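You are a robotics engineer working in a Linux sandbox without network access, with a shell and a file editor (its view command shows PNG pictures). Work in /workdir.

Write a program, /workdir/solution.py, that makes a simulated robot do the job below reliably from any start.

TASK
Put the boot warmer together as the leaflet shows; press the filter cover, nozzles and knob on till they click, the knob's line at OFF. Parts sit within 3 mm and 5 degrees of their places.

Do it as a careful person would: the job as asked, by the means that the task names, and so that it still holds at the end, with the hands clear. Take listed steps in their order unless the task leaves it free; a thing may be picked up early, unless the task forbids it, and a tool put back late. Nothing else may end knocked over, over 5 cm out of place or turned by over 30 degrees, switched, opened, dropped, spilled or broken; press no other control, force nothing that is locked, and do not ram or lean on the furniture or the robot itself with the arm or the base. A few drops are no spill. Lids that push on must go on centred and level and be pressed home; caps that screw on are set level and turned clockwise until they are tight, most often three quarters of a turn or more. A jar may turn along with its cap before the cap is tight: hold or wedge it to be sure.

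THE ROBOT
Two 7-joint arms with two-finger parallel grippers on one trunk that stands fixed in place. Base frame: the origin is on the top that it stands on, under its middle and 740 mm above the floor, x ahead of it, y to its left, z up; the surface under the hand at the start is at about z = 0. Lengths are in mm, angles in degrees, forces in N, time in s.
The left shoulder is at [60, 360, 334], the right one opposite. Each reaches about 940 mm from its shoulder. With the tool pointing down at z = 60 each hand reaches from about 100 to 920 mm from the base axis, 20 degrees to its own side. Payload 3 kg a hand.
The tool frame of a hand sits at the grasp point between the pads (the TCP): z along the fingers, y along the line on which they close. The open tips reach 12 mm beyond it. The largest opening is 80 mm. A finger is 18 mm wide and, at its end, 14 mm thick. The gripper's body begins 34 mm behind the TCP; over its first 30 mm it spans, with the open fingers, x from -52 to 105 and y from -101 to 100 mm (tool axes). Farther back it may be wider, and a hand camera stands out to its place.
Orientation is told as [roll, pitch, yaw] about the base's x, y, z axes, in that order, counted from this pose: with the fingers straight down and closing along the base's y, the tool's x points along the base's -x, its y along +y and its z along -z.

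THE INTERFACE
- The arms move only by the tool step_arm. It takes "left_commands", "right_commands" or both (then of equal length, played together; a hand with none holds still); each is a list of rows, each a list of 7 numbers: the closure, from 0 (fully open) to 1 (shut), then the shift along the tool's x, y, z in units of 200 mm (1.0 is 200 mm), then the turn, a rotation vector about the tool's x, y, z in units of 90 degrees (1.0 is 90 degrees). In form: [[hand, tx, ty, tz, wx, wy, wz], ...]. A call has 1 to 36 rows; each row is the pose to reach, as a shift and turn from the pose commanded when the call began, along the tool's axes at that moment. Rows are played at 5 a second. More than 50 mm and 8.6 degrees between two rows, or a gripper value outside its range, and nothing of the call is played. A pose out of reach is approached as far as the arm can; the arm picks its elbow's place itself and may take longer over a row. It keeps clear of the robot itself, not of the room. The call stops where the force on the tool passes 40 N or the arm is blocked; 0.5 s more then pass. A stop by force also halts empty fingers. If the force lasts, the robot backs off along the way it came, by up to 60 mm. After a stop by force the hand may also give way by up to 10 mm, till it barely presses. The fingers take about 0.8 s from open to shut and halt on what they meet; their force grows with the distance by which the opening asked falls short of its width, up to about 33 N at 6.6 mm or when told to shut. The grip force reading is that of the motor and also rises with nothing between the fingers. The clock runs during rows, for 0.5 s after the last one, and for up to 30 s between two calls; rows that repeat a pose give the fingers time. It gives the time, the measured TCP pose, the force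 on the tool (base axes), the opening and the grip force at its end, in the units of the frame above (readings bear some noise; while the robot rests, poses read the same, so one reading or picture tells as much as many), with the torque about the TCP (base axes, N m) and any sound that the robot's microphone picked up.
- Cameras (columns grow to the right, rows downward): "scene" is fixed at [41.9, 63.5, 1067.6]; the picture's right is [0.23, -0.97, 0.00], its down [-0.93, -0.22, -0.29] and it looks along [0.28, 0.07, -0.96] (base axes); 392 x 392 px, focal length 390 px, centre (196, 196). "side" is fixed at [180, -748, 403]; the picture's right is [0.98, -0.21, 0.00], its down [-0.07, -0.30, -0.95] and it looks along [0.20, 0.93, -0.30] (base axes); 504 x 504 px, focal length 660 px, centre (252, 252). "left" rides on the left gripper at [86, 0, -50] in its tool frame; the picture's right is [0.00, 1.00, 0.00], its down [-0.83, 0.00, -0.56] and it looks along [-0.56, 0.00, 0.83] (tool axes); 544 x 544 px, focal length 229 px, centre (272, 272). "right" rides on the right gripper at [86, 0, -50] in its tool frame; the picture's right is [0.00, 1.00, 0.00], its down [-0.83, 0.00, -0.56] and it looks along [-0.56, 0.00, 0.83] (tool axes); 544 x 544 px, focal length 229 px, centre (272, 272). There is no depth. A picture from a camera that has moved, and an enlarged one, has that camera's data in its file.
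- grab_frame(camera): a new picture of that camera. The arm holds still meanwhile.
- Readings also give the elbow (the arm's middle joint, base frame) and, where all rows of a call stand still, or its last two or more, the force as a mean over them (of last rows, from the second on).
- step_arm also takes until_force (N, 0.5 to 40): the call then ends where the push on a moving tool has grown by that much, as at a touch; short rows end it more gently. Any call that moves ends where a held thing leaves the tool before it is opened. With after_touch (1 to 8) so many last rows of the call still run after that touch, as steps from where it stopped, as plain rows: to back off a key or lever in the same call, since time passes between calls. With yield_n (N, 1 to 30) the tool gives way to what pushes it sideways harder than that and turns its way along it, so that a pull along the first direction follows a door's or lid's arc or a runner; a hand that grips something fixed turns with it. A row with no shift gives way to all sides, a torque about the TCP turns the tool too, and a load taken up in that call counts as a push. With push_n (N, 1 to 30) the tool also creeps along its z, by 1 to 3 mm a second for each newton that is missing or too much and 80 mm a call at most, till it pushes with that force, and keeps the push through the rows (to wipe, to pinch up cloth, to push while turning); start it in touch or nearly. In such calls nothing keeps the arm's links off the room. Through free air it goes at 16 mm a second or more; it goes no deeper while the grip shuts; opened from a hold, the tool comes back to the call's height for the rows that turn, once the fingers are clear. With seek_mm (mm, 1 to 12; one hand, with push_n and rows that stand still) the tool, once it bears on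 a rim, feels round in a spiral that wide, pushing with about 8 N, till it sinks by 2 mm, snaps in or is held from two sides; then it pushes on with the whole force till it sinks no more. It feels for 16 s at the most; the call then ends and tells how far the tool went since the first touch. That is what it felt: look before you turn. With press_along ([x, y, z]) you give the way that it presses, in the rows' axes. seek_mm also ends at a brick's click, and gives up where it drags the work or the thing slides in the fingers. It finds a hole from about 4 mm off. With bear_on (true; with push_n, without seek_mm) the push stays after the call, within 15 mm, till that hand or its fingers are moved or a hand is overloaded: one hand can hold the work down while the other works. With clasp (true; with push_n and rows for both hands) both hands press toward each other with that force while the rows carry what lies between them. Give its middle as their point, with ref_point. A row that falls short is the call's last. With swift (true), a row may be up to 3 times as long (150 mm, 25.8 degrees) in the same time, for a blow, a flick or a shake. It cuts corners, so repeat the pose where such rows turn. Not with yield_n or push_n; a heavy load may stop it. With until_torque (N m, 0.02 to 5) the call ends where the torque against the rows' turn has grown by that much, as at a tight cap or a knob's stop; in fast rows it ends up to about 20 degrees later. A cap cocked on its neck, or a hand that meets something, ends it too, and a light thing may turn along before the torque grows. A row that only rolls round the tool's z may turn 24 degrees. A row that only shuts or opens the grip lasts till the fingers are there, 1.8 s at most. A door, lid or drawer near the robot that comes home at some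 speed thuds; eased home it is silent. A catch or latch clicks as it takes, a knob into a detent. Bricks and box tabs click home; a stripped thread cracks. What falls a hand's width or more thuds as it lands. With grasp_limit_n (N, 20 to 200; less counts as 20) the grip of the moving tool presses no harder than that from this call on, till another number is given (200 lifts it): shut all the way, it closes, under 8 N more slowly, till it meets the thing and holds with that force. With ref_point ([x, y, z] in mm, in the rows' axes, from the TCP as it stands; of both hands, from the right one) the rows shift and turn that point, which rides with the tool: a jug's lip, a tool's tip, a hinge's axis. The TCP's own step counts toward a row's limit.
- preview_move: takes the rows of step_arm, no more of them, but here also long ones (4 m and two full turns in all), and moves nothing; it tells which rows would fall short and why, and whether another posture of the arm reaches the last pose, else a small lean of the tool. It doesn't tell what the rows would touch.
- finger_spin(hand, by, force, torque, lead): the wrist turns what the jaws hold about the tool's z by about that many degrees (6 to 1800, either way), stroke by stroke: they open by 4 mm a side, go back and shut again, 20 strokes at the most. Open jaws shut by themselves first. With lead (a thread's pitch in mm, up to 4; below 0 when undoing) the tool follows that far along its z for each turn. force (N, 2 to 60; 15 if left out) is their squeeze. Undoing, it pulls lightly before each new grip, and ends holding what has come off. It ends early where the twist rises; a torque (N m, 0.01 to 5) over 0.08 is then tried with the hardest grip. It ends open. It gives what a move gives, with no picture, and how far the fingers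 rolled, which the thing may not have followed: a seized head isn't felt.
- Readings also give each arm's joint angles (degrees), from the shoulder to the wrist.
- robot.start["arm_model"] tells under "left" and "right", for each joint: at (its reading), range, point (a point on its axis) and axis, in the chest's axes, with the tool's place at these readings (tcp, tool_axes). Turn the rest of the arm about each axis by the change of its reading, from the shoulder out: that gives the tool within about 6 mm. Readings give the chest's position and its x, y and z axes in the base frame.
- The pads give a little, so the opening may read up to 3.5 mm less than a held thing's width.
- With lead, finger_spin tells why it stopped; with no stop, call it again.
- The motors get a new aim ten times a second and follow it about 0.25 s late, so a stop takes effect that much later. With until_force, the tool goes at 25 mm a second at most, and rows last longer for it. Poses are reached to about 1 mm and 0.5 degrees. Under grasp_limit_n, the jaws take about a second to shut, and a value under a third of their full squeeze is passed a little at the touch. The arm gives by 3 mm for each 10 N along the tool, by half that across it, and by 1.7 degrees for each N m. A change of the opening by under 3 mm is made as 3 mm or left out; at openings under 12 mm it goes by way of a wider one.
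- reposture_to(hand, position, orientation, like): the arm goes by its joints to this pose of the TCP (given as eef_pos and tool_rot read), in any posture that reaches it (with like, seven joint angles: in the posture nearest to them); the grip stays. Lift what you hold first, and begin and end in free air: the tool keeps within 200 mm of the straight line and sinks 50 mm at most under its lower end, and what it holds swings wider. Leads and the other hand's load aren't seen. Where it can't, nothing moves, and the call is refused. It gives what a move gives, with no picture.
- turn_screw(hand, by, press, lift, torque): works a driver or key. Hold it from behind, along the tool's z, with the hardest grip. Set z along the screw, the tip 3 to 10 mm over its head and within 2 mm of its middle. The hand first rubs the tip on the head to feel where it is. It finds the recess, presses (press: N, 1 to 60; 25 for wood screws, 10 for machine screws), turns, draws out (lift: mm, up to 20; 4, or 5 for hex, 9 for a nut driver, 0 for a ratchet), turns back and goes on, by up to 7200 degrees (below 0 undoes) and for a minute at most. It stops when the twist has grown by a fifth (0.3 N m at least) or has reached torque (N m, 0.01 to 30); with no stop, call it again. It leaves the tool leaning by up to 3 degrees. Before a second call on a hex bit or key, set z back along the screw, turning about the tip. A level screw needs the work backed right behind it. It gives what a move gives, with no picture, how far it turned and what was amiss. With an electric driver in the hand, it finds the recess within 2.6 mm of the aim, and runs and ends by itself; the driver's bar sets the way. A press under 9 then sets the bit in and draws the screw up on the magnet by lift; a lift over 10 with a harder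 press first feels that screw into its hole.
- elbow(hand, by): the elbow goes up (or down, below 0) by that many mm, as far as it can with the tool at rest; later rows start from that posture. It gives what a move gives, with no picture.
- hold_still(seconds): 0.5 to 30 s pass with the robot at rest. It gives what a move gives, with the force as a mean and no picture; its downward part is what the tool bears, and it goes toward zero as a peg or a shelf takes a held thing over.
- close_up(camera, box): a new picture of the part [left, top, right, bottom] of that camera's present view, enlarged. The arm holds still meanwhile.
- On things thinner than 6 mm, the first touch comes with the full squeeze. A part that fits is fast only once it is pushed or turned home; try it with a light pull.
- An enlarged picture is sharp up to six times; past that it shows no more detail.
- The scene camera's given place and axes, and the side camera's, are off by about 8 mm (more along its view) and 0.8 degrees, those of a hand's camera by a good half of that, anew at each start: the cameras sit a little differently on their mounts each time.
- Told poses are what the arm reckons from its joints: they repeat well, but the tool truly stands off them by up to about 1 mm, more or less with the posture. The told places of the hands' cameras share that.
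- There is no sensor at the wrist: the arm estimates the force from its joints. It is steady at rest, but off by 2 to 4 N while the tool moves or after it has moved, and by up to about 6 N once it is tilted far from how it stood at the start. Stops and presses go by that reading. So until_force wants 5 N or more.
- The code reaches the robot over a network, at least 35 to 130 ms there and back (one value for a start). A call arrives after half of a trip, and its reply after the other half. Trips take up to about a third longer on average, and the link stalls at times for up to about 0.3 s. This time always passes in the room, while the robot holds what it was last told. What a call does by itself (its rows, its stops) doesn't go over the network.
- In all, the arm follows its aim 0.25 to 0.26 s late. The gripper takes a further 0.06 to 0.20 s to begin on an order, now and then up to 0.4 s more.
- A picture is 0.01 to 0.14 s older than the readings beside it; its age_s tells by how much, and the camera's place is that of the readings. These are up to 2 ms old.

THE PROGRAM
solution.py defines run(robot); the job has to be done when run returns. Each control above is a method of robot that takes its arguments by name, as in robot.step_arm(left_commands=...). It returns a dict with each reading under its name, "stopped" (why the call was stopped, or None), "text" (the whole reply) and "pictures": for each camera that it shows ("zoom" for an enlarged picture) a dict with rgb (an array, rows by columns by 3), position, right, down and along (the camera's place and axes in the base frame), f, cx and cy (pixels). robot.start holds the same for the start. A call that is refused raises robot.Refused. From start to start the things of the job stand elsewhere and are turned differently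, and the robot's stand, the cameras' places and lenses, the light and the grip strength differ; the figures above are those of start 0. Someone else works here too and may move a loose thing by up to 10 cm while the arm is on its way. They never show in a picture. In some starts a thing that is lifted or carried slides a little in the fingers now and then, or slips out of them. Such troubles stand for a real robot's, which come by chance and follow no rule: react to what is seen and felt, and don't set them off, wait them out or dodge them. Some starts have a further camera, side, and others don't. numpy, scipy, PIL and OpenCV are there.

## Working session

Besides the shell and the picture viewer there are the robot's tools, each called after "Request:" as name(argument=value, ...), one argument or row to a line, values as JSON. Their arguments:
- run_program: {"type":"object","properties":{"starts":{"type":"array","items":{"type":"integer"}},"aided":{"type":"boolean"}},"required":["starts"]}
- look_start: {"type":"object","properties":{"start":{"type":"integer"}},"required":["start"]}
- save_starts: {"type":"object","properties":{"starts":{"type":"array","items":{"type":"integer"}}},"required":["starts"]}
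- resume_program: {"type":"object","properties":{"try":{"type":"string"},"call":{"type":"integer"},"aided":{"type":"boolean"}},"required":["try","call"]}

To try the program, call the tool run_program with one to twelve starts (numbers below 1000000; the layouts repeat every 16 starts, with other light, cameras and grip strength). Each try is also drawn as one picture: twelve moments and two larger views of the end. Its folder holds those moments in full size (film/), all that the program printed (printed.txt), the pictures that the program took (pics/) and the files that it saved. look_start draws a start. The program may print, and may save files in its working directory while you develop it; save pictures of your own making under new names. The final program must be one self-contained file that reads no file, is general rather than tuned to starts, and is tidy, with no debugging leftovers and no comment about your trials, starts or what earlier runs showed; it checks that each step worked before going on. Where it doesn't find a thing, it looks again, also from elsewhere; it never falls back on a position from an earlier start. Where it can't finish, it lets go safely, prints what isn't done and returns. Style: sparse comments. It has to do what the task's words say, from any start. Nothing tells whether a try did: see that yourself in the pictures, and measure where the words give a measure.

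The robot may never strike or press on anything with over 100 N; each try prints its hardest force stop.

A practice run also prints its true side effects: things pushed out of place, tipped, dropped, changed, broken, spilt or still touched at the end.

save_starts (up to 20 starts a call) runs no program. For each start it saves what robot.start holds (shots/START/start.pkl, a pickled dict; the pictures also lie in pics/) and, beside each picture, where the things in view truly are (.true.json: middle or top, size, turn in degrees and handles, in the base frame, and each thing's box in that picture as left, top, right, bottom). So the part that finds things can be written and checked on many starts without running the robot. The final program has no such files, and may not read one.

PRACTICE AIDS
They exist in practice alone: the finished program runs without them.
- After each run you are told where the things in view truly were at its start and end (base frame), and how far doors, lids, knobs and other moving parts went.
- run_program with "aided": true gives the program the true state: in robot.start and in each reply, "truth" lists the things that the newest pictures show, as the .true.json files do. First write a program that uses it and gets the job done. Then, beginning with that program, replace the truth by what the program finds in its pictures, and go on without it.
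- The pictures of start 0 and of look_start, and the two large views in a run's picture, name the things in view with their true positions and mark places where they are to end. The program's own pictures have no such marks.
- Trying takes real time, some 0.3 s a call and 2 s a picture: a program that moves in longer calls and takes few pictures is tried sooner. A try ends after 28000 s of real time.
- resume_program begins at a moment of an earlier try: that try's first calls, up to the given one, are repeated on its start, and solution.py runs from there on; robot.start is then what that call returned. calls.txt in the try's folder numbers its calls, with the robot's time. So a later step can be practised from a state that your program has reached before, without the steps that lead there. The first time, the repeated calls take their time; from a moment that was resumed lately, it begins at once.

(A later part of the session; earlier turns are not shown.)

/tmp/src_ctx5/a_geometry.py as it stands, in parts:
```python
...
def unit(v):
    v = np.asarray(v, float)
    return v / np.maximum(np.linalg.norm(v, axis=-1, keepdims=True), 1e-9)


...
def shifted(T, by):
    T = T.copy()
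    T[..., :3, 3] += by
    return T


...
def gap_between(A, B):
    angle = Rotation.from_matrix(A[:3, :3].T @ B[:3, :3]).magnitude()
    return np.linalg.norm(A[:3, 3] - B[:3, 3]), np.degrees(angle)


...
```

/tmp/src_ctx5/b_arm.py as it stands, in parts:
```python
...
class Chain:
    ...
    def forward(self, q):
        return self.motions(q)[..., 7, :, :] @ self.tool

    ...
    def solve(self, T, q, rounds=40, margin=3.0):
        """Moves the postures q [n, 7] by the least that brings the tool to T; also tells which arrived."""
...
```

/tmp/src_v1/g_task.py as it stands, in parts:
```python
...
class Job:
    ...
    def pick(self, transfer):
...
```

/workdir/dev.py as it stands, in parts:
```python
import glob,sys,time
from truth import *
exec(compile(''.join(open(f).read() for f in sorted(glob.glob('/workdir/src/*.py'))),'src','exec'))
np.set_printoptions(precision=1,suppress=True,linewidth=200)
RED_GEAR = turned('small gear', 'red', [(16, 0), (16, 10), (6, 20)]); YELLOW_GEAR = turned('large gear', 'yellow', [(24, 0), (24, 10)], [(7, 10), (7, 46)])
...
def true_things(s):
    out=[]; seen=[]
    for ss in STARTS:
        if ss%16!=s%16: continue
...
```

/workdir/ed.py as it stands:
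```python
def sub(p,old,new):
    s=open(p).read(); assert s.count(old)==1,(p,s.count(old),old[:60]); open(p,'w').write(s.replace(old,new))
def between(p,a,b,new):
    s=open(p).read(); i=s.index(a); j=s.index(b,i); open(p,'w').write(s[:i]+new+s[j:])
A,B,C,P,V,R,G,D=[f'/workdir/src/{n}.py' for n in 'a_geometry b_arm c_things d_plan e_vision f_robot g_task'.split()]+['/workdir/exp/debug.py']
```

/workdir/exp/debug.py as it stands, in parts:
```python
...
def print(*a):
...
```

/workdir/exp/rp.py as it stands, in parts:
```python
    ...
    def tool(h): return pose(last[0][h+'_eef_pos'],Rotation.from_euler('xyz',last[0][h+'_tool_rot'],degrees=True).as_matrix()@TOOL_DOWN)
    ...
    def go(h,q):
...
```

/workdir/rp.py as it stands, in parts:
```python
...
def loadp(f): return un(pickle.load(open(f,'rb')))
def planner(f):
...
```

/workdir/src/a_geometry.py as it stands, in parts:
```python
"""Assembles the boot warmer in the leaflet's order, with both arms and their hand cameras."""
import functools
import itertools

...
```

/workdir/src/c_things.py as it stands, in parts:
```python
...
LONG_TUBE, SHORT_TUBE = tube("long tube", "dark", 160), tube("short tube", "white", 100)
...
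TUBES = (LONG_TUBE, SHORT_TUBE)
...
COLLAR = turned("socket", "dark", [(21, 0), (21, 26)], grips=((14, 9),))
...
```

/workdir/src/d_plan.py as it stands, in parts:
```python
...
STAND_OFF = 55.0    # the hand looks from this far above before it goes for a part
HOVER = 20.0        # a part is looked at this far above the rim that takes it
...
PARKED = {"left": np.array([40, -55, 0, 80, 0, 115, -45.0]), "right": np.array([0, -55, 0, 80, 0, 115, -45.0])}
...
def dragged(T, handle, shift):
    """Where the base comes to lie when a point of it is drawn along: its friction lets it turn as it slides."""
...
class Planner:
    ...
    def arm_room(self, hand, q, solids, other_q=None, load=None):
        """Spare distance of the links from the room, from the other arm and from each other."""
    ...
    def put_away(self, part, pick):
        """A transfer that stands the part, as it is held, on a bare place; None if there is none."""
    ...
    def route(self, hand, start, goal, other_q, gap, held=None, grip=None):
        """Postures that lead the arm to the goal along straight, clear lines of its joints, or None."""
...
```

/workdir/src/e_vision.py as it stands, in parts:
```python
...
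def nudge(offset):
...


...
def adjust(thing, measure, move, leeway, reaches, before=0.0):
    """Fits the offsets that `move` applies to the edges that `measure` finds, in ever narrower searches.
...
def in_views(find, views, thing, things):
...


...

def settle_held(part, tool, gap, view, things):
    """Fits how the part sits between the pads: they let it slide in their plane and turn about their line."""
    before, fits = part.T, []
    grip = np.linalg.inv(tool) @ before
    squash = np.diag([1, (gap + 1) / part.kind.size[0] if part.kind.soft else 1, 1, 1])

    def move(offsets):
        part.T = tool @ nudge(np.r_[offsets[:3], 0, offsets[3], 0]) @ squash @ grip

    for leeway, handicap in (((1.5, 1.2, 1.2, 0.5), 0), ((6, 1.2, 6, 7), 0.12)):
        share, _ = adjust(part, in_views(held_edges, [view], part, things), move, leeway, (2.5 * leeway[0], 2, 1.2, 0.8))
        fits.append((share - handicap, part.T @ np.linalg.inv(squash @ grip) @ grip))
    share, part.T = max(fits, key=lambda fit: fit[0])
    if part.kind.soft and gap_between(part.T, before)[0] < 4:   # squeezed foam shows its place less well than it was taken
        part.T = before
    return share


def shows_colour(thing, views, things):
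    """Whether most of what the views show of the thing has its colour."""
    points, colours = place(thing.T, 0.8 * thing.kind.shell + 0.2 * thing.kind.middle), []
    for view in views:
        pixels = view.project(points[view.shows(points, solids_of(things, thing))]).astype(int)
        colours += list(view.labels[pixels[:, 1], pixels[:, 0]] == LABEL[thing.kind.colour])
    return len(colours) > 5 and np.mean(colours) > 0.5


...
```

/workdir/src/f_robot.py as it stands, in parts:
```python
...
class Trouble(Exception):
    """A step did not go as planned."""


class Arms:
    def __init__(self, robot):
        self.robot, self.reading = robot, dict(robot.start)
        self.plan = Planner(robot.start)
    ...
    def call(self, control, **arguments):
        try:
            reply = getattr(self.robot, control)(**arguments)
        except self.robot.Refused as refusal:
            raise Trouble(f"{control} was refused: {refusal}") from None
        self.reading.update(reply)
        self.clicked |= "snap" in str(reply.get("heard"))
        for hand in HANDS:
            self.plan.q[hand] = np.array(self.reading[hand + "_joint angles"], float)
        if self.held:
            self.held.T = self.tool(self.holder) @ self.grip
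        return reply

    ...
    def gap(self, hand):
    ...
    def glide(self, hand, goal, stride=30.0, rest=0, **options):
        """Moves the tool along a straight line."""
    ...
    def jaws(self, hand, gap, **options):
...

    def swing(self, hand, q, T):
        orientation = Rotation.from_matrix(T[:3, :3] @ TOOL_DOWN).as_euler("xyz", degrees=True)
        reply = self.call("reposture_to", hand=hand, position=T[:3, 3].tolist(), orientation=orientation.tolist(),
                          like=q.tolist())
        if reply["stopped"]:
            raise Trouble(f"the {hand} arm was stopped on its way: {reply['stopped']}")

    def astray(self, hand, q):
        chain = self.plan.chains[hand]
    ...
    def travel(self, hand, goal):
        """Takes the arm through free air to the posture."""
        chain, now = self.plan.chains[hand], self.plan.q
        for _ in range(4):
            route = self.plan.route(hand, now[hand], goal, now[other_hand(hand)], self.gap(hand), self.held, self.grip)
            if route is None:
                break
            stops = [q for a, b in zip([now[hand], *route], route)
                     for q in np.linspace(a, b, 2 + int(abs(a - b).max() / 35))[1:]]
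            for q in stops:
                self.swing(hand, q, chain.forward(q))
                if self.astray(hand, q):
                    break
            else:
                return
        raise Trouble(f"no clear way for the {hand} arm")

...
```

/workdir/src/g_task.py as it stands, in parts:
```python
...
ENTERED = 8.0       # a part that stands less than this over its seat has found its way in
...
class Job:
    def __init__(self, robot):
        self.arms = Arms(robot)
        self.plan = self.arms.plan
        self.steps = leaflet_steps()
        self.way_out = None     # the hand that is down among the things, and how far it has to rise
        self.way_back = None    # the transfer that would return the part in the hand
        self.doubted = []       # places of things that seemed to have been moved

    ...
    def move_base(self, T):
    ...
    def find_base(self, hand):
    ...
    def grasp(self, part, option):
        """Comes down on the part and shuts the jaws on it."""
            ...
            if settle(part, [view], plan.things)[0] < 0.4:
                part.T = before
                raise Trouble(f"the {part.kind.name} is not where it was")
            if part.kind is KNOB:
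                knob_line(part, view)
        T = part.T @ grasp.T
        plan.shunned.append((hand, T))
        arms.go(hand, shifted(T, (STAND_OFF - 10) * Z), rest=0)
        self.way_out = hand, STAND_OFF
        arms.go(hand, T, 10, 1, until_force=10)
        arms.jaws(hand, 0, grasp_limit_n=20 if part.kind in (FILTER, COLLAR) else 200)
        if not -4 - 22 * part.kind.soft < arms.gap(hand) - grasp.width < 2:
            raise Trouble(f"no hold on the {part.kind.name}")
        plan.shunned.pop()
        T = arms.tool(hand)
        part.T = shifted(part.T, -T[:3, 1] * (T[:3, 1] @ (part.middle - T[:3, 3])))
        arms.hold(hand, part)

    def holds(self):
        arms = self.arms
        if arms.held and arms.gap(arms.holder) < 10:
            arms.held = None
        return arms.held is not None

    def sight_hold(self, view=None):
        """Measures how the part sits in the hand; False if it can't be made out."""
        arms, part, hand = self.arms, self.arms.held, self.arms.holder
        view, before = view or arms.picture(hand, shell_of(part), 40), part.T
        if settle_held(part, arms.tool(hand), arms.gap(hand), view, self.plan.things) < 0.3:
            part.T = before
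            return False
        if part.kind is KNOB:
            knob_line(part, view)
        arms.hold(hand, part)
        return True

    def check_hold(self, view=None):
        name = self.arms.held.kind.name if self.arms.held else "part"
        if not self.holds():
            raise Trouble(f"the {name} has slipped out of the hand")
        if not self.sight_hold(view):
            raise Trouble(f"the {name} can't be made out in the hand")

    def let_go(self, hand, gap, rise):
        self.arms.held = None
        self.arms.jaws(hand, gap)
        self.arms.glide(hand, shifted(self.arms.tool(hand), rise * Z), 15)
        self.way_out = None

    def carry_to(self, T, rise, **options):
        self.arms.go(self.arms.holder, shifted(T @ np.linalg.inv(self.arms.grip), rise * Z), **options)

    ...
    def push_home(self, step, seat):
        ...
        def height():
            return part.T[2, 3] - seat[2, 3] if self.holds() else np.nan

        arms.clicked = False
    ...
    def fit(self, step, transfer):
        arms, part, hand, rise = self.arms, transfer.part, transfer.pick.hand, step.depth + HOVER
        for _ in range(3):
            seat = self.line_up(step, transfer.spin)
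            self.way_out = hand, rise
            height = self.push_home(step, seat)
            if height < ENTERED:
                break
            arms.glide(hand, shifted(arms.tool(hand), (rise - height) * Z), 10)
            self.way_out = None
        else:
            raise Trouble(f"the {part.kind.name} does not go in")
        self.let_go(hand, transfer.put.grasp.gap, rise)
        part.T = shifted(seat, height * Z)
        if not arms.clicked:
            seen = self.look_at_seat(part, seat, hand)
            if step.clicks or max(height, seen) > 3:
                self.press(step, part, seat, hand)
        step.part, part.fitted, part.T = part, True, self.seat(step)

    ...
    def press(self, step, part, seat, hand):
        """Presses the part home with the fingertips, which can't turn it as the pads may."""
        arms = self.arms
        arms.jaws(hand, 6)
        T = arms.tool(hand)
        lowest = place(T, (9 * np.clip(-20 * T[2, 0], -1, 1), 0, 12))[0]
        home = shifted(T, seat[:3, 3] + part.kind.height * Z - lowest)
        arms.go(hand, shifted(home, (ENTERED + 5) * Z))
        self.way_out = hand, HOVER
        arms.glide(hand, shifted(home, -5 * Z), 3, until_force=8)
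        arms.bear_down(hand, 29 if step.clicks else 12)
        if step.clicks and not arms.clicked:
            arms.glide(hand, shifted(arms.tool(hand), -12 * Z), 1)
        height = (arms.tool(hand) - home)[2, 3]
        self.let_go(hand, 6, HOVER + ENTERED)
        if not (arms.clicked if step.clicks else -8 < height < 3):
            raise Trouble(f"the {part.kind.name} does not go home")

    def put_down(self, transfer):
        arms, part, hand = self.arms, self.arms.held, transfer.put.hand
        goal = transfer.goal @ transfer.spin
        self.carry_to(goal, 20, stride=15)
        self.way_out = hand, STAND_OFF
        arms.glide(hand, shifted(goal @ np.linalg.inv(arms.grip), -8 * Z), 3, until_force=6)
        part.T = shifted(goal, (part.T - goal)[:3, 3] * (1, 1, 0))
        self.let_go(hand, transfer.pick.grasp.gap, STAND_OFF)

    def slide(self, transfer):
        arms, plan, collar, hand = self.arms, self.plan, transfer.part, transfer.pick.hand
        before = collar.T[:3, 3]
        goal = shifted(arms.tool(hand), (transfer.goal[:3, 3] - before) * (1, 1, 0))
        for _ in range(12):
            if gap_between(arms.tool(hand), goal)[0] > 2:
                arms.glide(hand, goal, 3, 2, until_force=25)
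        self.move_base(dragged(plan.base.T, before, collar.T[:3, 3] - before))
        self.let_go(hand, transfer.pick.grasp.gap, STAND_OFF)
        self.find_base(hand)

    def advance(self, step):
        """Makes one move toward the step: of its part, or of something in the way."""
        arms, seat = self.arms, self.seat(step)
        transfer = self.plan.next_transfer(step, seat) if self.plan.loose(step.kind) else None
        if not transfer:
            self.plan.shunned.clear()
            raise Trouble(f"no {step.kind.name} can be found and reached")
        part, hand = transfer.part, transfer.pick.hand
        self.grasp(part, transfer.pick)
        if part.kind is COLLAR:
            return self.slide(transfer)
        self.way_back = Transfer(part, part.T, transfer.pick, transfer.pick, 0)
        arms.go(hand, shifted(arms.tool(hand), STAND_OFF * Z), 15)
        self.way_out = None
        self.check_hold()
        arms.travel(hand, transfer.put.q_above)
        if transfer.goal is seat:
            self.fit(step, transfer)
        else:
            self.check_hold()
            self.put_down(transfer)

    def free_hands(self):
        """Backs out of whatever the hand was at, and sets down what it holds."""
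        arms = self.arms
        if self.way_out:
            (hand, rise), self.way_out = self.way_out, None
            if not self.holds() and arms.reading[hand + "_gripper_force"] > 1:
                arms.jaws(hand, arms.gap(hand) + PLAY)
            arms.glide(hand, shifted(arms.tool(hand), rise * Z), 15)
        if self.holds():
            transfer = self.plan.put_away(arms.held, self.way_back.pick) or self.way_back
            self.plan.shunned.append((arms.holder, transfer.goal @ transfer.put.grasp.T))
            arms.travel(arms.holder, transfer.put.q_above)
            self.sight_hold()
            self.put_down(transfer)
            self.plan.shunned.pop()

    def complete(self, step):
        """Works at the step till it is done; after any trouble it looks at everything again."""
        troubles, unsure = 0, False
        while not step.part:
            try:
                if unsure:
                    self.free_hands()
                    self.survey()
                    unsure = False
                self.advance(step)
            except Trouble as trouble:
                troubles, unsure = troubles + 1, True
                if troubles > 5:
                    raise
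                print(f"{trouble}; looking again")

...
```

```bash
cd /workdir && sed -n 20,32p runs/033_start26/debug.txt | cut -c1-170; sed -n 104,114p runs/033_start26/calls.txt | cut -c1-260; grep -n "until_force': 25" runs/033_start{25,27,29}/debug.txt | cut -c1-170; grep -h "socket" runs/033_start{25,26,27,29}/debug.txt | cut -c1-170
```

```text
    @87 settle_held short tube -> [478.3 373.5  55.9] by [-0.2 -0.2  0.9] [-0.  -0.3 -0. ] 0.81
    @91 settle_held short tube -> [579.1 659.9  57. ] by [-0.1  0.   0.3] [ 0.  -0.1 -0. ] 0.81
  #92 t136.0 step l  [581.2 660.2 102. ] F [2.1 2.3 0. ] gap 31.4 42.6   
  #93 t138.3 step l {'until_force': 6} [581.5 660.   84.3] F [0.5 1.1 2.4] gap 31.4 41.4 touch  
  #94 t139.9 step l  [581.5 660.1  84.2] F [0.5 1.2 1.4] gap 46.4 0.1   
  #95 t141.3 step l  [580.9 659.9 138.7] F [ 1.4  1.5 -1.5] gap 46.4 0.0   
== #95 air filter socket [400.2 360.1  73. ] ASIDE [451.3 346.3  60. ] left tilt 0 z 17 cost 7 5 s
  #96 t147.8 step l  [581.3 659.7 138.6] F [1.6 2.8 0.4] gap 56.3 0.0   
  #100 t153.6 step l  [400.8 360.2 131.8] F [0.3 1.4 0.3] gap 56.3 0.1   
    @101 settle_base warmer base -> [358.1 315.2   0. ] by [-0.   0.1  0. ] [ 0.  0. -0.] [0.82, 528.0]
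    @102 settle_base warmer base -> [358.1 315.2   0. ] by [-0.1  0.1  0. ] [ 0.  0. -0.] [0.83, 528.0]
  #103 t155.0 step l  [399.5 360.3 122.6] F [0.  1.2 1.2] gap 56.3 0.0   
  #104 t157.6 step l {'until_force': 10} [400.8 359.8  75.9] F [ 0.5  1.8 -0.1] gap 56.3 0.1   
104 157.6 s step_arm
105 159.5 s step_arm
106 161.3 s step_arm
107 162.5 s step_arm
108 166.3 s step_arm
109 167.7 s step_arm
110 169.0 s step_arm
111 170.4 s step_arm
112 171.8 s step_arm
113 174.0 s step_arm
114 175.4 s step_arm
runs/033_start25/debug.txt:21:  #88 t131.4 step l {'until_force': 25} [415.1 355.8  75.9] F [ 4.  -3.4  2. ] gap 41.9 20.9 touch  
runs/033_start25/debug.txt:22:  #89 t134.9 step l {'until_force': 25} [447.  346.6  76.2] F [-7.6  0.2 -0.4] gap 41.2 18.7   
runs/033_start25/debug.txt:23:  #90 t136.3 step l {'until_force': 25} [451.1 345.8  76.4] F [-9.6 -0.9 -0.9] gap 41.2 19.0   
runs/033_start27/debug.txt:33:  #90 t142.7 step r {'until_force': 25} [440.7 241.6  77.2] F [-8.8  2.5  1.6] gap 41.9 19.3   
runs/033_start27/debug.txt:34:  #91 t144.0 step r {'until_force': 25} [444.5 240.1  77.3] F [-8.   5.2 -0.3] gap 41.9 18.7   
runs/033_start29/debug.txt:139:  #311 t466.7 step l {'until_force': 25} [401.1 159.6  76.4] F [ 4.1 -0.2  1.7] gap 41.6 20.0 touch  
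runs/033_start29/debug.txt:140:  #312 t468.5 step l {'until_force': 25} [407.7 153.5  75.8] F [ 5.1 -3.   0.8] gap 41.7 20.6 touch  
runs/033_start29/debug.txt:141:  #313 t472.5 step l {'until_force': 25} [440.1 130.3  75.1] F [-3.6  5.4 -0.8] gap 42.0 21.5   
runs/033_start29/debug.txt:142:  #314 t473.9 step l {'until_force': 25} [442.6 127.7  75.4] F [-0.2  5.7 -5.2] gap 41.9 21.3   
== #78 air filter socket [399.2 359.9  73. ] ASIDE [450.4 346.2  60. ] left tilt 0 z 17 cost 7 5 s
== #95 air filter socket [400.2 360.1  73. ] ASIDE [451.3 346.3  60. ] left tilt 0 z 17 cost 7 5 s
== #183 air filter socket [413.4 258.5  73. ] ASIDE [466.4 258.5  60. ] right tilt 0 z 17 cost 6 5 s
== #80 air filter socket [393.9 253.9  73. ] ASIDE [445.1 240.2  60. ] right tilt 0 z 17 cost 5 5 s
== #302 charcoal cartridge socket [399.6 157.7  73. ] ASIDE [443.1 127.3  60. ] left tilt 0 z 17 cost 5 5 s
```

```bash
cd /workdir && grep -n "" runs/033_start26/debug.txt | sed -n '/#43[0-9] /,/STOCK #515/p' | cut -c1-180 | head -40; grep -n -B6 -A3 "TROUBLE #276" runs/033_start28/debug.txt | cut -c1-200;  grep -n -B14 "TROUBLE #233" runs/033_start3/debug.txt | cut -c1-180
```

```text
263:  #432 t671.2 step l  [118.4 311.  863.1] F [-0.3  2.1  1. ] gap 46.4 0.1   
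264:  #436 t679.4 step l  [600.4 -60.  198.4] F [-0.5  1.5  1. ] gap 46.4 0.0   
265:    @437 settle long tube -> [600.2 -59.9   0. ] by [-0.  0.  0.] [0. 0. 0.] [0.62, 276.0]
266:    @438 settle long tube -> [600.2 -59.4   0. ] by [-0.   0.6  0. ] [0. 0. 0.] [0.91, 276.0]
267:  #439 t680.7 step l  [600.1 -59.5 189.2] F [ 0.2 -0.4  0.8] gap 46.4 0.0   
268:  #440 t683.3 step l {'until_force': 10} [600.2 -58.9 144.2] F [-1.5 -0.2  0.9] gap 46.4 0.1   
269:  #441 t684.8 step l {'grasp_limit_n': 200} [600.2 -58.8 144.3] F [-1.5 -0.3  1.2] gap 31.4 41.8   
270:  #442 t686.6 step l  [599.9 -59.8 199. ] F [0.6 1.9 1.6] gap 30.4 42.1   
271:    @443 settle_held long tube -> [599.7 -61.1  55.9] by [ 0.1 -0.8  1.2] [ 0.1 -0.1  0. ] 0.47
272:  #446 t693.1 step l  [448.  445.7 252.2] F [ 2.6  2.4 10.4] gap 30.4 42.0   
273:    @447 settle_held long tube -> [450.5 446.4 106.5] by [ 0.   0.4 -2.7] [5.1 1.8 0.1] 0.48
274:    @448 settle_base warmer base -> [416.7 303.2   0. ] by [ 0.4 -3.5  0. ] [0.  0.  0.3] [0.63, 320.0]
275:  #449 t694.9 step l  [443.2 456.2 249.1] F [-2.7  3.8 29.2] gap 30.7 42.0   
276:TROUBLE #449 the left hand did not arrive: it fell short
277:PRINT the left hand did not arrive: it fell short; looking again
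278:    @453 settle_held long tube -> [603.7 -57.9  53.5] by [ 2.9  2.8 -0.5] [ 0.4 -0.4  0. ] 0.4
279:  #454 t704.4 step l  [607.9 -50.5 166. ] F [0.3 2.7 3.2] gap 30.4 42.4   
280:  #455 t705.5 step l {'until_force': 6} [608.  -50.4 166. ] F [1.2 1.9 1.3] gap 30.4 41.8 touch  
281:  #456 t706.9 step l  [607.4 -49.7 166.1] F [1.1 2.2 0.5] gap 46.4 0.1   
282:  #457 t708.2 step l  [607.6 -49.7 220.8] F [ 0.1  1.8 -1.4] gap 46.4 0.0   
283:    @524 settle short tube -> [139.9 -81.8   0. ] by [ 0.6 -0.5  0. ] [0. 0. 0.] [1.0, 236.0]
284:  confirm short tube [139.9 -81.8  50. ] 0.86 True
285:STOCK #524 base(416,305,43) leaf(596,324,132) boar(379,581,8) nozz(350,-23,21) nozz(455,89,21) nozz(472,16,21) nozz(382,83,21) long(219,200,80) long(601,-60,80) shor(581,660,50
286:== #524 long tube long tube [601.1 -60.1  80. ] FIT left tilt 0 z 144 cost 2 2 s
287:  #528 t812.4 step l  [118.7 310.5 863.1] F [-0.1  2.8  2.4] gap 46.4 0.1   
288:  #532 t819.3 step l  [601.4 -60.3 198.6] F [1.5 2.  0.9] gap 46.4 0.1   
289:    @533 settle long tube -> [600.1 -59.7   0. ] by [-1.   0.4  0. ] [0. 0. 0.] [0.62, 274.0]
290:    @534 settle long tube -> [600.2 -59.2   0. ] by [-0.8  0.9  0. ] [0. 0. 0.] [0.9, 274.0]
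291:  #535 t820.6 step l  [600.4 -59.3 188.6] F [0.9 1.9 0.5] gap 46.4 0.1   
292:  #536 t823.1 step l {'until_force': 10} [599.9 -59.6 144.5] F [1.7 2.  0.9] gap 46.4 0.0   
293:  #537 t824.7 step l {'grasp_limit_n': 200} [599.9 -59.6 144.6] F [1.7 2.1 1.1] gap 31.0 42.1   
294:  #538 t826.5 step l  [599.7 -59.  199.7] F [ 1.2  1.1 -1.1] gap 31.0 42.3   
295:    @539 settle_held long tube -> [600.6 -59.1  55.5] by [ 0.6 -0.5  0.4] [ 0.3 -0.3 -0. ] 0.94
296:  #543 t836.5 step l  [447.  444.  250.5] F [ 0.7 -0.5 -2.2] gap 31.0 42.3   
297:    @544 settle_held long tube -> [448.2 443.3 106.4] by [-0.  -0.7  0.1] [-0.1 -0.  -0. ] 0.77
298:    @545 settle_base warmer base -> [416.8 303.3   0. ] by [ 0.9 -2.2  0. ] [0.  0.  0.2] [0.58, 299.0]
299:  #546 t838.2 step l  [446.7 441.8 239.3] F [ 0.6  1.2 -1.1] gap 31.0 42.0   
300:    @548 settle_held long tube -> [448.  441.4  95. ] by [ 0.   0.3 -0.2] [0. 0. 0.] 0.81
301:    @548 settle_base warmer base -> [416.6 303.8   0. ] by [-0.2  0.5  0. ] [ 0.   0.  -0.1] [0.58, 551.0]
302:  #549 t840.1 step l  [448.2 441.5 234.4] F [-1.2  1.7 -0.2] gap 31.0 42.3   
192-  #270 t377.5 step r {'until_force': 8} [375.8 102.7 206.6] F [ 1.1 -0.1  0.3] gap 31.6 36.0 touch  
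193-    @271 settle_held long tube -> [374.  103.8  62. ] by [-0.5  0.3 -0.3] [0.1 0.1 0. ] 0.84
194-  #272 t379.2 step r  [375.9 102.7 206.6] F [ 1.3  0.  -0.2] gap 45.6 0.1   
195-  #273 t380.4 step r  [375.2 102.2 250.2] F [ 0.   0.3 -0.9] gap 45.6 0.1   
196-    stays long tube [-0.2  0.4 -0. ] [0.76, 225.0] in hand -0.0
197-== #274 short tube short tube [445.2 388.   50. ] FIT left tilt 0 z 84 cost 4 4 s
198:TROUBLE #276 reposture_to was refused: it found no way there; nothing moved
199-#276 reposture_to was refused: it found no way there; nothing moved
200-PRINT reposture_to was refused: it found no way there; nothing moved; looking again
201-STOCK #324 base(338,53,43) leaf(536,126,132) boar(334,340,8) nozz(201,-238,21) nozz(280,-255,21) nozz(459,-185,21) nozz(366,-199,21) shor(446,388,50) shor(75,207,50)
146-    @223 knob_line timer knob -> [284.5  -1.4  93. ] by [0. 0. 0.] [ 0.  -0.   1.6] 1.0
147-    @224 settle_base warmer base -> [325.9 129.6   0. ] by [-0.  -0.7  0. ] [0.  0.  0.1] [0.64, 260.0]
148-  #225 t317.3 step l  [286.2  -2.6 107.3] F [-0.4  0.8  1.2] gap 28.0 26.2   
149-    @227 settle_held timer knob -> [286.2  -2.5  82.7] by [-0.   0.1 -0.2] [ 0. -0.  0.] 0.96
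150-    @227 knob_line timer knob -> [286.2  -2.5  82.7] by [0. 0. 0.] [-0.  -0.   0.1] 1.0
151-    @227 settle_base warmer base -> [325.9 129.6   0. ] by [-0.1  0.1  0. ] [ 0.  0. -0.] [0.63, 279.0]
152-  #228 t319.1 step l  [285.5  -2.2 102.6] F [ 0.2 -0.2  1.3] gap 28.0 26.2   
153-  #229 t321.1 step l {'until_force': 8} [285.1  -3.2  90.2] F [-1.   0.2  3.9] gap 28.0 26.1 touch  
154-    @230 settle_held timer knob -> [284.8  -3.   65.5] by [-0.1  0.1 -0.1] [-0.  0. -0.] 1.0
155-    @230 knob_line timer knob -> [284.8  -3.   65.5] by [0. 0. 0.] [-0.   0.  -2.5] 1.0
156-  #231 t322.8 step l  [285.3  -2.1  89.2] F [-0.2 -0.2  1. ] gap 44.0 0.0   
157-  #232 t323.9 step l  [285.1  -1.9 120. ] F [0.5 1.2 0. ] gap 44.0 0.1   
158-    stays timer knob [-0.3 -0.1  1.4] [1.0, 55.0] in hand 2.5
159-    @233 knob_line timer knob -> [285.1  -2.4  64.4] by [0. 0. 0.] [  0.    0.  -11.8] 1.0
160:TROUBLE #233 the knob's line is not at OFF
```

```bash
cd /workdir && python3 tile.py /tmp/a.png 3 400 runs/033_start26/v443_settle_held_tube.jpg runs/033_start26/v447_settle_held_tube.jpg runs/033_start26/v539_settle_held_tube.jpg runs/033_start27/v545_settle_held_nozz.jpg runs/033_start25/v304_settle_held_tube.jpg runs/033_start25/v215_settle_held_cart.jpg; grep -B4 "@545 settle_held" runs/033_start27/debug.txt | cut -c1-150;  grep -B3 -A9 "@304 settle_held" runs/033_start25/debug.txt | cut -c1-150; grep -B3 "@757 settle_held" runs/033_start26/debug.txt | cut -c1-150; grep -B3 "@528 settle_held" runs/029_start17/debug.txt | cut -c1-150
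```

```text
  #539 t747.1 step l {'grasp_limit_n': 200} [365.4 -96.6  25.4] F [ 1.7  0.7 -1. ] gap 42.9 36.8   
  #540 t748.9 step l  [364.9 -96.1  80.2] F [ 0.4  0.6 -0.1] gap 42.9 36.5   
    @541 settle_held nozzle -> [364.1 -94.6  55.3] by [-0.2  0.5  0.5] [ 0.1  0.  -0. ] 0.97
  #544 t753.8 step l  [465.3 324.3 266.6] F [ 1.3  0.3 -1.3] gap 42.5 35.7   
    @545 settle_held nozzle -> [461.2 324.4 233.9] by [-2.3  0.2 -7.8] [-0.  1. -0.] 0.88
  #298 t420.0 step l  [189.2 484.6 198.6] F [-0.4 -2.2 -0.9] gap 31.1 34.9   
    @299 settle_held long tube -> [187.1 482.5  54.1] by [-0.2 -0.3 -0.8] [-0.2  0.2  0. ] 0.92
  #303 t426.6 step l  [441.8 345.1 250.3] F [ 0.5 -1.6  1.7] gap 31.1 34.6   
    @304 settle_held long tube -> [450.4 341.  105.3] by [ 9.7 -4.6 -0.5] [-1.6 -3.5 -0. ] 0.74
    @305 settle_base warmer base -> [390.7 308.7   0. ] by [-0.4  0.2  0. ] [ 0.   0.  -0.3] [0.78, 783.0]
  #306 t428.4 step l  [441.2 344.8 240.6] F [ 1.3 -3.   2.3] gap 31.1 35.8   
    @308 settle_held long tube -> [439.4 345.7  95.2] by [-0.5  0.3 -0.1] [0.1 0.1 0. ] 0.82
    @308 settle_base warmer base -> [390.7 308.5   0. ] by [-0.1 -0.2  0. ] [ 0.  0. -0.] [0.76, 782.0]
  #309 t430.4 step l  [441.1 344.8 235.1] F [ 1.9 -1.7  3. ] gap 31.1 35.3   
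  #310 t431.6 step l  [441.  344.8 233.9] F [ 1.7 -1.4  2.9] gap 31.1 35.0   
  #311 t433.0 step l {'until_force': 8} [441.3 344.9 229.1] F [ 0.2 -3.   3. ] gap 31.1 34.6 touch  
  #312 t450.1 step l {'push_n': 10, 'seek_mm': 3} [444.1 345.5 228.3] F [ 0.3 -1.3  9.3] gap 31.1 35.2   [2.2, 0.9, -0.5]
    @313 settle_held long tube -> [442.5 346.3  83.5] by [ 0.  -0.3  0.6] [-0.1 -0.1 -0. ] 0.91
  #749 t1144.0 step l  [455.1  86.3  79.9] F [-0.1  1.4 -2.5] gap 42.6 41.9   
    @750 settle_held nozzle -> [456.3  88.9  56.5] by [0.9 0.9 1.3] [ 0.1 -0.  -0. ] 0.91
  #756 t1156.1 step l  [451.4 442.1 265.3] F [ 0.5  0.  -0.1] gap 42.6 41.8   
    @757 settle_held nozzle -> [448.7 441.2 239. ] by [ 0.1 -0.4 -2.9] [ 0.  -0.1  0. ] 0.9
  #522 t754.7 step r  [ 374.2 -191.2   80.3] F [ 0.   0.3 -2.3] gap 42.8 32.4   
    @523 settle_held nozzle -> [ 372.7 -191.5   55.5] by [-1.4 -0.1  0.1] [-0.1 -0.  -0. ] 0.9
  #527 t761.1 step r  [399.9  70.9 206.7] F [-0.1 -1.  -0.2] gap 42.5 31.4   
    @528 settle_held nozzle -> [399.7  69.6 176.6] by [ 0.5 -0.1 -5.3] [-2.2 -2.3 -0. ] 0.82
```

View /tmp/a.png

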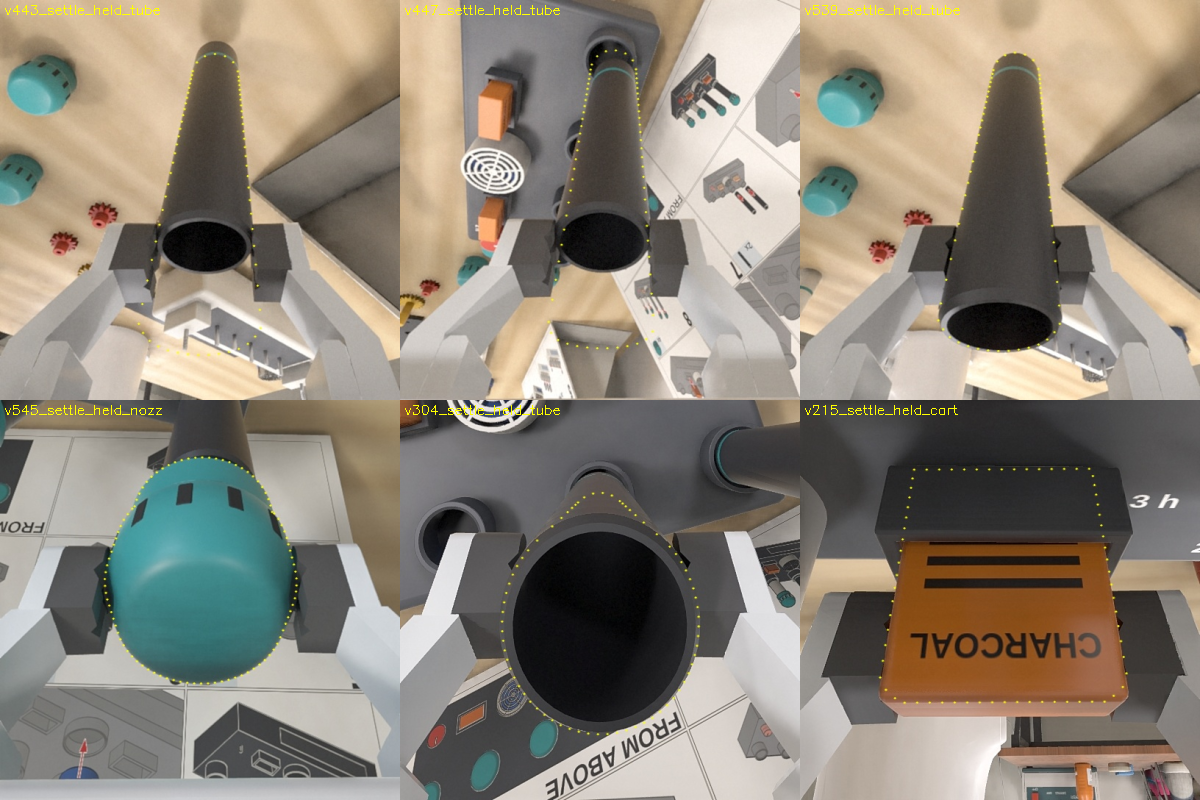

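```bash
cd /workdir && export OMP_NUM_THREADS=1; sed -n 272,280p runs/033_start28/calls.txt; cat > /tmp/l.py <<'E'
import sys; sys.path.insert(0,'/workdir')
from rp import *
P,step,seat=planner('runs/033_start28/p274.pkl')
print(P.q)
h='right'; r=P.route(h,P.q[h],PARKED[h],P.q['left'],45.6); c=P.chains[h]
stops=[q for a,b in zip([P.q[h],*r],r) for q in np.linspace(a,b,2+int(abs(a-b).max()/35))[1:]]
for q in [P.q[h]]+stops: print(q,c.forward(q)[:3,3],P.arm_room(h,q[None],[],P.q['left']), P.arm_room(h,q[None],P.fixtures,P.q['left']))
E
python3 /tmp/l.py
```

```text
272 379.2 s step_arm
273 380.4 s step_arm
274 380.5 s close_up
275 387.5 s reposture_to
276 391.7 s reposture_to
277 393.4 s reposture_to
278 395.2 s reposture_to
279 397.0 s reposture_to
280 398.8 s reposture_to
{'left': array([ 39.7, -55. ,  -0.1,  80. ,   0.2, 114.9, -45.4]), 'right': array([  41.5,    9.4,   10.6,  119.1,   15.9,   56.3, -113.2])}
[  41.5    9.4   10.6  119.1   15.9   56.3 -113.2] [375.5 102.3 250.6] [54.] [54.]
[ 20.8 -22.8   5.3  99.5   8.   85.7 -79.1] [ 453.4 -127.7  655.1] [48.2] [48.2]
[  0. -55.   0.  80.   0. 115. -45.] [ 136.6 -360.   863.9] [25.7] [25.7]
```

```bash
cd /workdir && python3 - <<'E'
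from ed import *
between(V,'def settle_held(','def shows_colour(','''def settle_held(part, tool, gap, view, things):
    """Fits how the part sits between the pads: they let it slide in their plane and turn about their line."""
    before, best = part.T, (-1.0, part.T)
    squash = np.diag([1, (gap + 1) / part.kind.size[0] if part.kind.soft else 1, 1, 1])
    firm, loose = (1.5, 1.2, 1.2, 0.5), (6, 1.2, 6, 7)
    guesses = [(0, firm, 0), *((sink, firm, 0.06) for sink in (4, -4, 8, -8, 12, 16, 20, 24)),
               (0, loose, 0.2 if part.kind is LONG_TUBE else 0.12)]
    for sink, leeway, handicap in guesses:
        grip = np.linalg.inv(tool) @ shifted(before, -sink * Z)

        def move(offsets):
            part.T = tool @ nudge(np.r_[offsets[:3], 0, offsets[3], 0]) @ squash @ grip

        if best[0] + handicap < 0.97:
            share, _ = adjust(part, in_views(held_edges, [view], part, things), move, leeway, (2.5 * leeway[0], 2, 1.2, 0.8))
            if share - handicap > best[0]:
                best = share - handicap, part.T @ np.linalg.inv(squash @ grip) @ grip
    share, part.T = best
    if part.kind.soft and gap_between(part.T, before)[0] < 4:   # squeezed foam shows its place less well than it was taken
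        part.T = before
    return share


''')
sub(R,'''    """A step did not go as planned."""
''','''    """A step did not go as planned."""


class Refusal(Trouble):
    """The robot would not make a move."""
''')
sub(R,'raise Trouble(f"{control} was refused','raise Refusal(f"{control} was refused')
sub(R,'''        if self.held:
            self.held.T''','''        if self.held and (self.gap(self.holder) < 10 or "left the tool" in str(reply.get("stopped"))):
            name, self.held = self.held.kind.name, None
            raise Trouble(f"the {name} has slipped out of the hand")
        if self.held:
            self.held.T''')
sub(R,'''            for q in stops:
                self.swing(hand, q, chain.forward(q))
                if self.astray(hand, q):
                    break
            else:
                return
''','''            with contextlib.suppress(Refusal):
                if all(self.swing(hand, q) for q in stops):
                    return
''')
sub(R,'''            stops = [q for a, b in zip([now[hand], *route], route)
                     for q in np.linspace(a, b, 2 + int(abs(a - b).max() / 35))[1:]]''','''            stops = [q for a, b in zip([now[hand], *route], route)
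                     for q in np.linspace(a, b, 2 + int(abs(a - b).max() / stride))[1:]]''')
sub(R,'''        chain, now = self.plan.chains[hand], self.plan.q
        for _ in range(4):''','''        now = self.plan.q
        for stride in (35, 30, 22, 15):''')
sub(R,'''    def swing(self, hand, q, T):
''','''    def swing(self, hand, q):
        """Moves the arm by its joints to a posture near by; False if it ends in another."""
        T = self.plan.chains[hand].forward(q)
''')
sub(R,'''was stopped on its way: {reply['stopped']}")
''','''was stopped on its way: {reply['stopped']}")
        return not self.astray(hand, q)
''')
sub(A,'import functools\n','import contextlib\nimport functools\n')
between(G,'    def holds(','    def sight_hold(','')
between(G,'    def check_hold(','    def let_go(','''    def check_hold(self, view=None):
        if not self.sight_hold(view):
            raise Trouble(f"the {self.arms.held.kind.name} can't be made out in the hand")

''')
sub(G,"            return part.T[2, 3] - seat[2, 3] if self.holds() else np.nan\n","            return part.T[2, 3] - seat[2, 3]\n")
sub(G,'''    def carry_to(self''','''    def carry_over(self, transfer, rise):
        """Takes the held part through free air to this far over its goal."""
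        arms, put = self.arms, transfer.put
        T = shifted(transfer.goal @ transfer.spin @ np.linalg.inv(arms.grip), rise * Z)
        q, arrived = self.plan.chains[put.hand].solve(T, [put.q_above])
        arms.travel(put.hand, q[0] if arrived[0] else put.q_above)

    def carry_to(self''')
between(G,'    def slide(','    def advance(','''    def slide(self, transfer):
        arms, plan, collar, hand = self.arms, self.plan, transfer.part, transfer.pick.hand
        before = collar.T[:3, 3]
        shift = (transfer.goal[:3, 3] - before) * (1, 1, 0)
        goal = shifted(arms.tool(hand), shift + 3 * unit(shift))
        for _ in range(12):
            if (transfer.goal - collar.T)[:3, 3] @ unit(shift) > 3:
                arms.glide(hand, goal, 3, 2, until_force=25)
        self.move_base(dragged(plan.base.T, before, collar.T[:3, 3] - before))
        self.let_go(hand, transfer.pick.grasp.gap, STAND_OFF)
        self.find_base(hand)

''')
sub(G,'''        arms.travel(hand, transfer.put.q_above)
        if transfer.goal is seat:
            self.fit(step, transfer)
        else:
''','''        if transfer.goal is seat:
            self.carry_over(transfer, step.depth + HOVER)
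            self.fit(step, transfer)
        else:
            self.carry_over(transfer, STAND_OFF)
''')
between(G,'    def free_hands(','    def complete(','''    def free_hands(self):
        """Backs out of whatever the hand was at, and sets down what it holds."""
        arms = self.arms
        if arms.held and arms.held.kind is COLLAR:
            arms.held = None
        if self.way_out:
            (hand, rise, gap), self.way_out = self.way_out, None
            if not arms.held:
                arms.jaws(hand, gap)
            arms.glide(hand, shifted(arms.tool(hand), rise * Z), 15)
        if arms.held:
            transfer = self.plan.put_away(arms.held, self.way_back.pick) or self.way_back
            self.plan.shunned.append((arms.holder, transfer.goal @ transfer.put.grasp.T))
            self.carry_over(transfer, STAND_OFF)
            self.sight_hold()
            self.put_down(transfer)
            self.plan.shunned.pop()

''')
sub(G,'''        self.way_out = hand, STAND_OFF
        arms.go(hand, T, 10''','''        self.way_out = hand, STAND_OFF, grasp.gap
        arms.go(hand, T, 10''')
sub(G,"self.way_out = hand, rise\n","self.way_out = hand, rise, transfer.pick.grasp.gap\n")
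sub(G,"self.way_out = hand, HOVER\n","self.way_out = hand, HOVER, 6\n")
sub(G,"self.way_out = hand, STAND_OFF\n","self.way_out = hand, STAND_OFF, transfer.pick.grasp.gap\n")
sub(G,"# the hand that is down among the things, and how far it has to rise","# the hand that is down among the things, how far it has to rise, and to open")
sub(G,'''    def let_go(self, hand, gap, rise):
        self.arms.held = None
        self.arms.jaws(hand, gap)
        self.arms.glide(hand, shifted(self.arms.tool(hand), rise * Z), 15)
        self.way_out = None
''','''    def back_out(self):
        (hand, rise, gap), self.way_out = self.way_out, None
        if not self.arms.held:
            self.arms.jaws(hand, gap)
        self.arms.glide(hand, shifted(self.arms.tool(hand), rise * Z), 15)

    def let_go(self):
        self.arms.held = None
        self.back_out()
''')
sub(G,'''            (hand, rise, gap), self.way_out = self.way_out, None
            if not arms.held:
                arms.jaws(hand, gap)
            arms.glide(hand, shifted(arms.tool(hand), rise * Z), 15)
        if arms.held:
            transfer''','''            self.back_out()
        if arms.held:
            transfer''')
sub(G,"        self.let_go(hand, transfer.put.grasp.gap, rise)\n","        self.let_go()\n")
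sub(G,"        self.let_go(hand, 6, HOVER + ENTERED)\n","        self.let_go()\n")
sub(G,"self.way_out = hand, HOVER, 6\n","self.way_out = hand, HOVER + ENTERED, 6\n")
s=open(G).read().replace("        self.let_go(hand, transfer.pick.grasp.gap, STAND_OFF)\n","        self.let_go()\n"); open(G,'w').write(s)
sub(G,'''            arms.glide(hand, shifted(arms.tool(hand), (rise - height) * Z), 10)
            self.way_out = None
''','''            self.back_out()
''')
sub(G,'''        arms.go(hand, shifted(arms.tool(hand), STAND_OFF * Z), 15)
        self.way_out = None
''','''        self.back_out()
''')
E
sed -n '/def grasp(/,/def advance/p' src/g_task.py | head -60; ./build.sh exp/debug.py
cat > t_held4.py <<'E'
from rp import *
import glob,collections
rnd=np.random.default_rng(int(sys.argv[1])); S=collections.defaultdict(list)
for f in sorted(glob.glob(f'runs/033_start*/v*settle_held_*.pkl'))[int(sys.argv[1])::2]:
    name,part,(tool,gap,view,things),k=loadp(f); T0=part.T
    s=settle_held(part,tool,gap,view,things); ref=part.T
    if gap_between(ref,T0)[0]>2.5 or s<0.55: print(f[9:],round(s,2),(ref-T0)[:3,3],round(gap_between(ref,T0)[1],1))
    if rnd.random()<0.4:
        d=rnd.uniform(3,22 if part.kind in TUBES else 10); part.T=shifted(ref,d*Z); s=settle_held(part,tool,gap,view,things)
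        S[part.kind.name].append(gap_between(part.T,ref)[0])
for k,v in S.items(): print(k,len(v),np.sort(v)[-5:])
E
export OMP_NUM_THREADS=1; time (python3 t_held4.py 0 > /tmp/o0 & python3 t_held4.py 1 >/tmp/o1; wait); cat /tmp/o0 /tmp/o1
```

```text
    def grasp(self, part, option):
        """Comes down on the part and shuts the jaws on it."""
        arms, plan, hand, grasp = self.arms, self.plan, option.hand, option.grasp
        arms.park(other_hand(hand))
        arms.jaws(hand, grasp.gap)
        arms.travel(hand, option.q_above)
        arms.go(hand, shifted(part.T @ grasp.T, STAND_OFF * Z))
        self.watch(hand)
        if part.kind is COLLAR:
            seat = np.linalg.inv(plan.base.T) @ part.T
            self.find_base(hand)
            part.T = plan.base.T @ seat
        else:
            view, before = arms.picture(hand, shell_of(part), 20), part.T
            if settle(part, [view], plan.things)[0] < 0.4:
                part.T = before
                raise Trouble(f"the {part.kind.name} is not where it was")
            if part.kind is KNOB:
                knob_line(part, view)
        T = part.T @ grasp.T
        plan.shunned.append((hand, T))
        arms.go(hand, shifted(T, (STAND_OFF - 10) * Z), rest=0)
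        self.way_out = hand, STAND_OFF, grasp.gap
        arms.go(hand, T, 10, 1, until_force=10)
        arms.jaws(hand, 0, grasp_limit_n=20 if part.kind in (FILTER, COLLAR) else 200)
        if not -4 - 22 * part.kind.soft < arms.gap(hand) - grasp.width < 2:
            raise Trouble(f"no hold on the {part.kind.name}")
        plan.shunned.pop()
        T = arms.tool(hand)
        part.T = shifted(part.T, -T[:3, 1] * (T[:3, 1] @ (part.middle - T[:3, 3])))
        arms.hold(hand, part)

    def sight_hold(self, view=None):
        """Measures how the part sits in the hand; False if it can't be made out."""
        arms, part, hand = self.arms, self.arms.held, self.arms.holder
        view, before = view or arms.picture(hand, shell_of(part), 40), part.T
        if settle_held(part, arms.tool(hand), arms.gap(hand), view, self.plan.things) < 0.3:
            part.T = before
            return False
        if part.kind is KNOB:
            knob_line(part, view)
        arms.hold(hand, part)
        return True

    def check_hold(self, view=None):
        if not self.sight_hold(view):
            raise Trouble(f"the {self.arms.held.kind.name} can't be made out in the hand")

    def back_out(self):
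        (hand, rise, gap), self.way_out = self.way_out, None
        if not self.arms.held:
            self.arms.jaws(hand, gap)
        self.arms.glide(hand, shifted(self.arms.tool(hand), rise * Z), 15)

    def let_go(self):
        self.arms.held = None
        self.back_out()

    def carry_over(self, transfer, rise):
        """Takes the held part through free air to this far over its goal."""
start26/v447_settle_held_tube.pkl 0.44 [ -1.3   2.8 -21.6] 0.1
start26/v757_settle_held_nozz.pkl 0.9 [ 0.1 -0.4 -2.9] 0.1
start27/v215_settle_held_cart.pkl 0.94 [-1.  -0.3 -3.8] 0.1
start4/v304_settle_held_tube.pkl 0.79 [  0.5  -0.3 -12.6] 0.2
air filter 7 [1.1 1.4 2.4 2.7 3.3]
filter cover 4 [0.2 0.3 0.3 0.4]
timer knob 8 [0.8 0.8 1.2 1.3 1.7]
long tube 18 [0.4 0.6 0.6 0.8 7.5]
short tube 13 [0.3 0.4 0.4 0.6 0.9]
nozzle 10 [0.2 0.2 0.3 0.6 1. ]
charcoal cartridge 14 [0.5 0.8 0.8 0.9 1.1]
start26/v443_settle_held_tube.pkl 0.87 [  0.8  -0.1 -23.1] 0.3
start26/v453_settle_held_tube.pkl 0.64 [  4.4   5.  -24.6] 0.5
start27/v545_settle_held_nozz.pkl 0.94 [-2.4  0.2 -7.3] 0.0
start29/v722_settle_held_nozz.pkl 0.94 [-0.6  0.5  3.5] 0.0
start29/v732_settle_held_nozz.pkl 0.92 [ 0.8 -0.5  4.3] 0.0
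filter cover 5 [0.2 0.2 0.2 0.4 0.5]
charcoal cartridge 15 [0.6 0.9 0.9 1.6 1.9]
timer knob 9 [0.4 0.6 0.7 1.6 9.5]
long tube 21 [0.2 0.3 0.3 0.5 1.2]
short tube 11 [0.1 0.2 0.2 0.3 0.8]
nozzle 22 [0.6 0.8 0.8 0.9 1.4]
air filter 5 [0.3 1.6 2.4 3.1 3.9]
real	2m20.829s
user	4m21.176s
sys	0m4.025s
```

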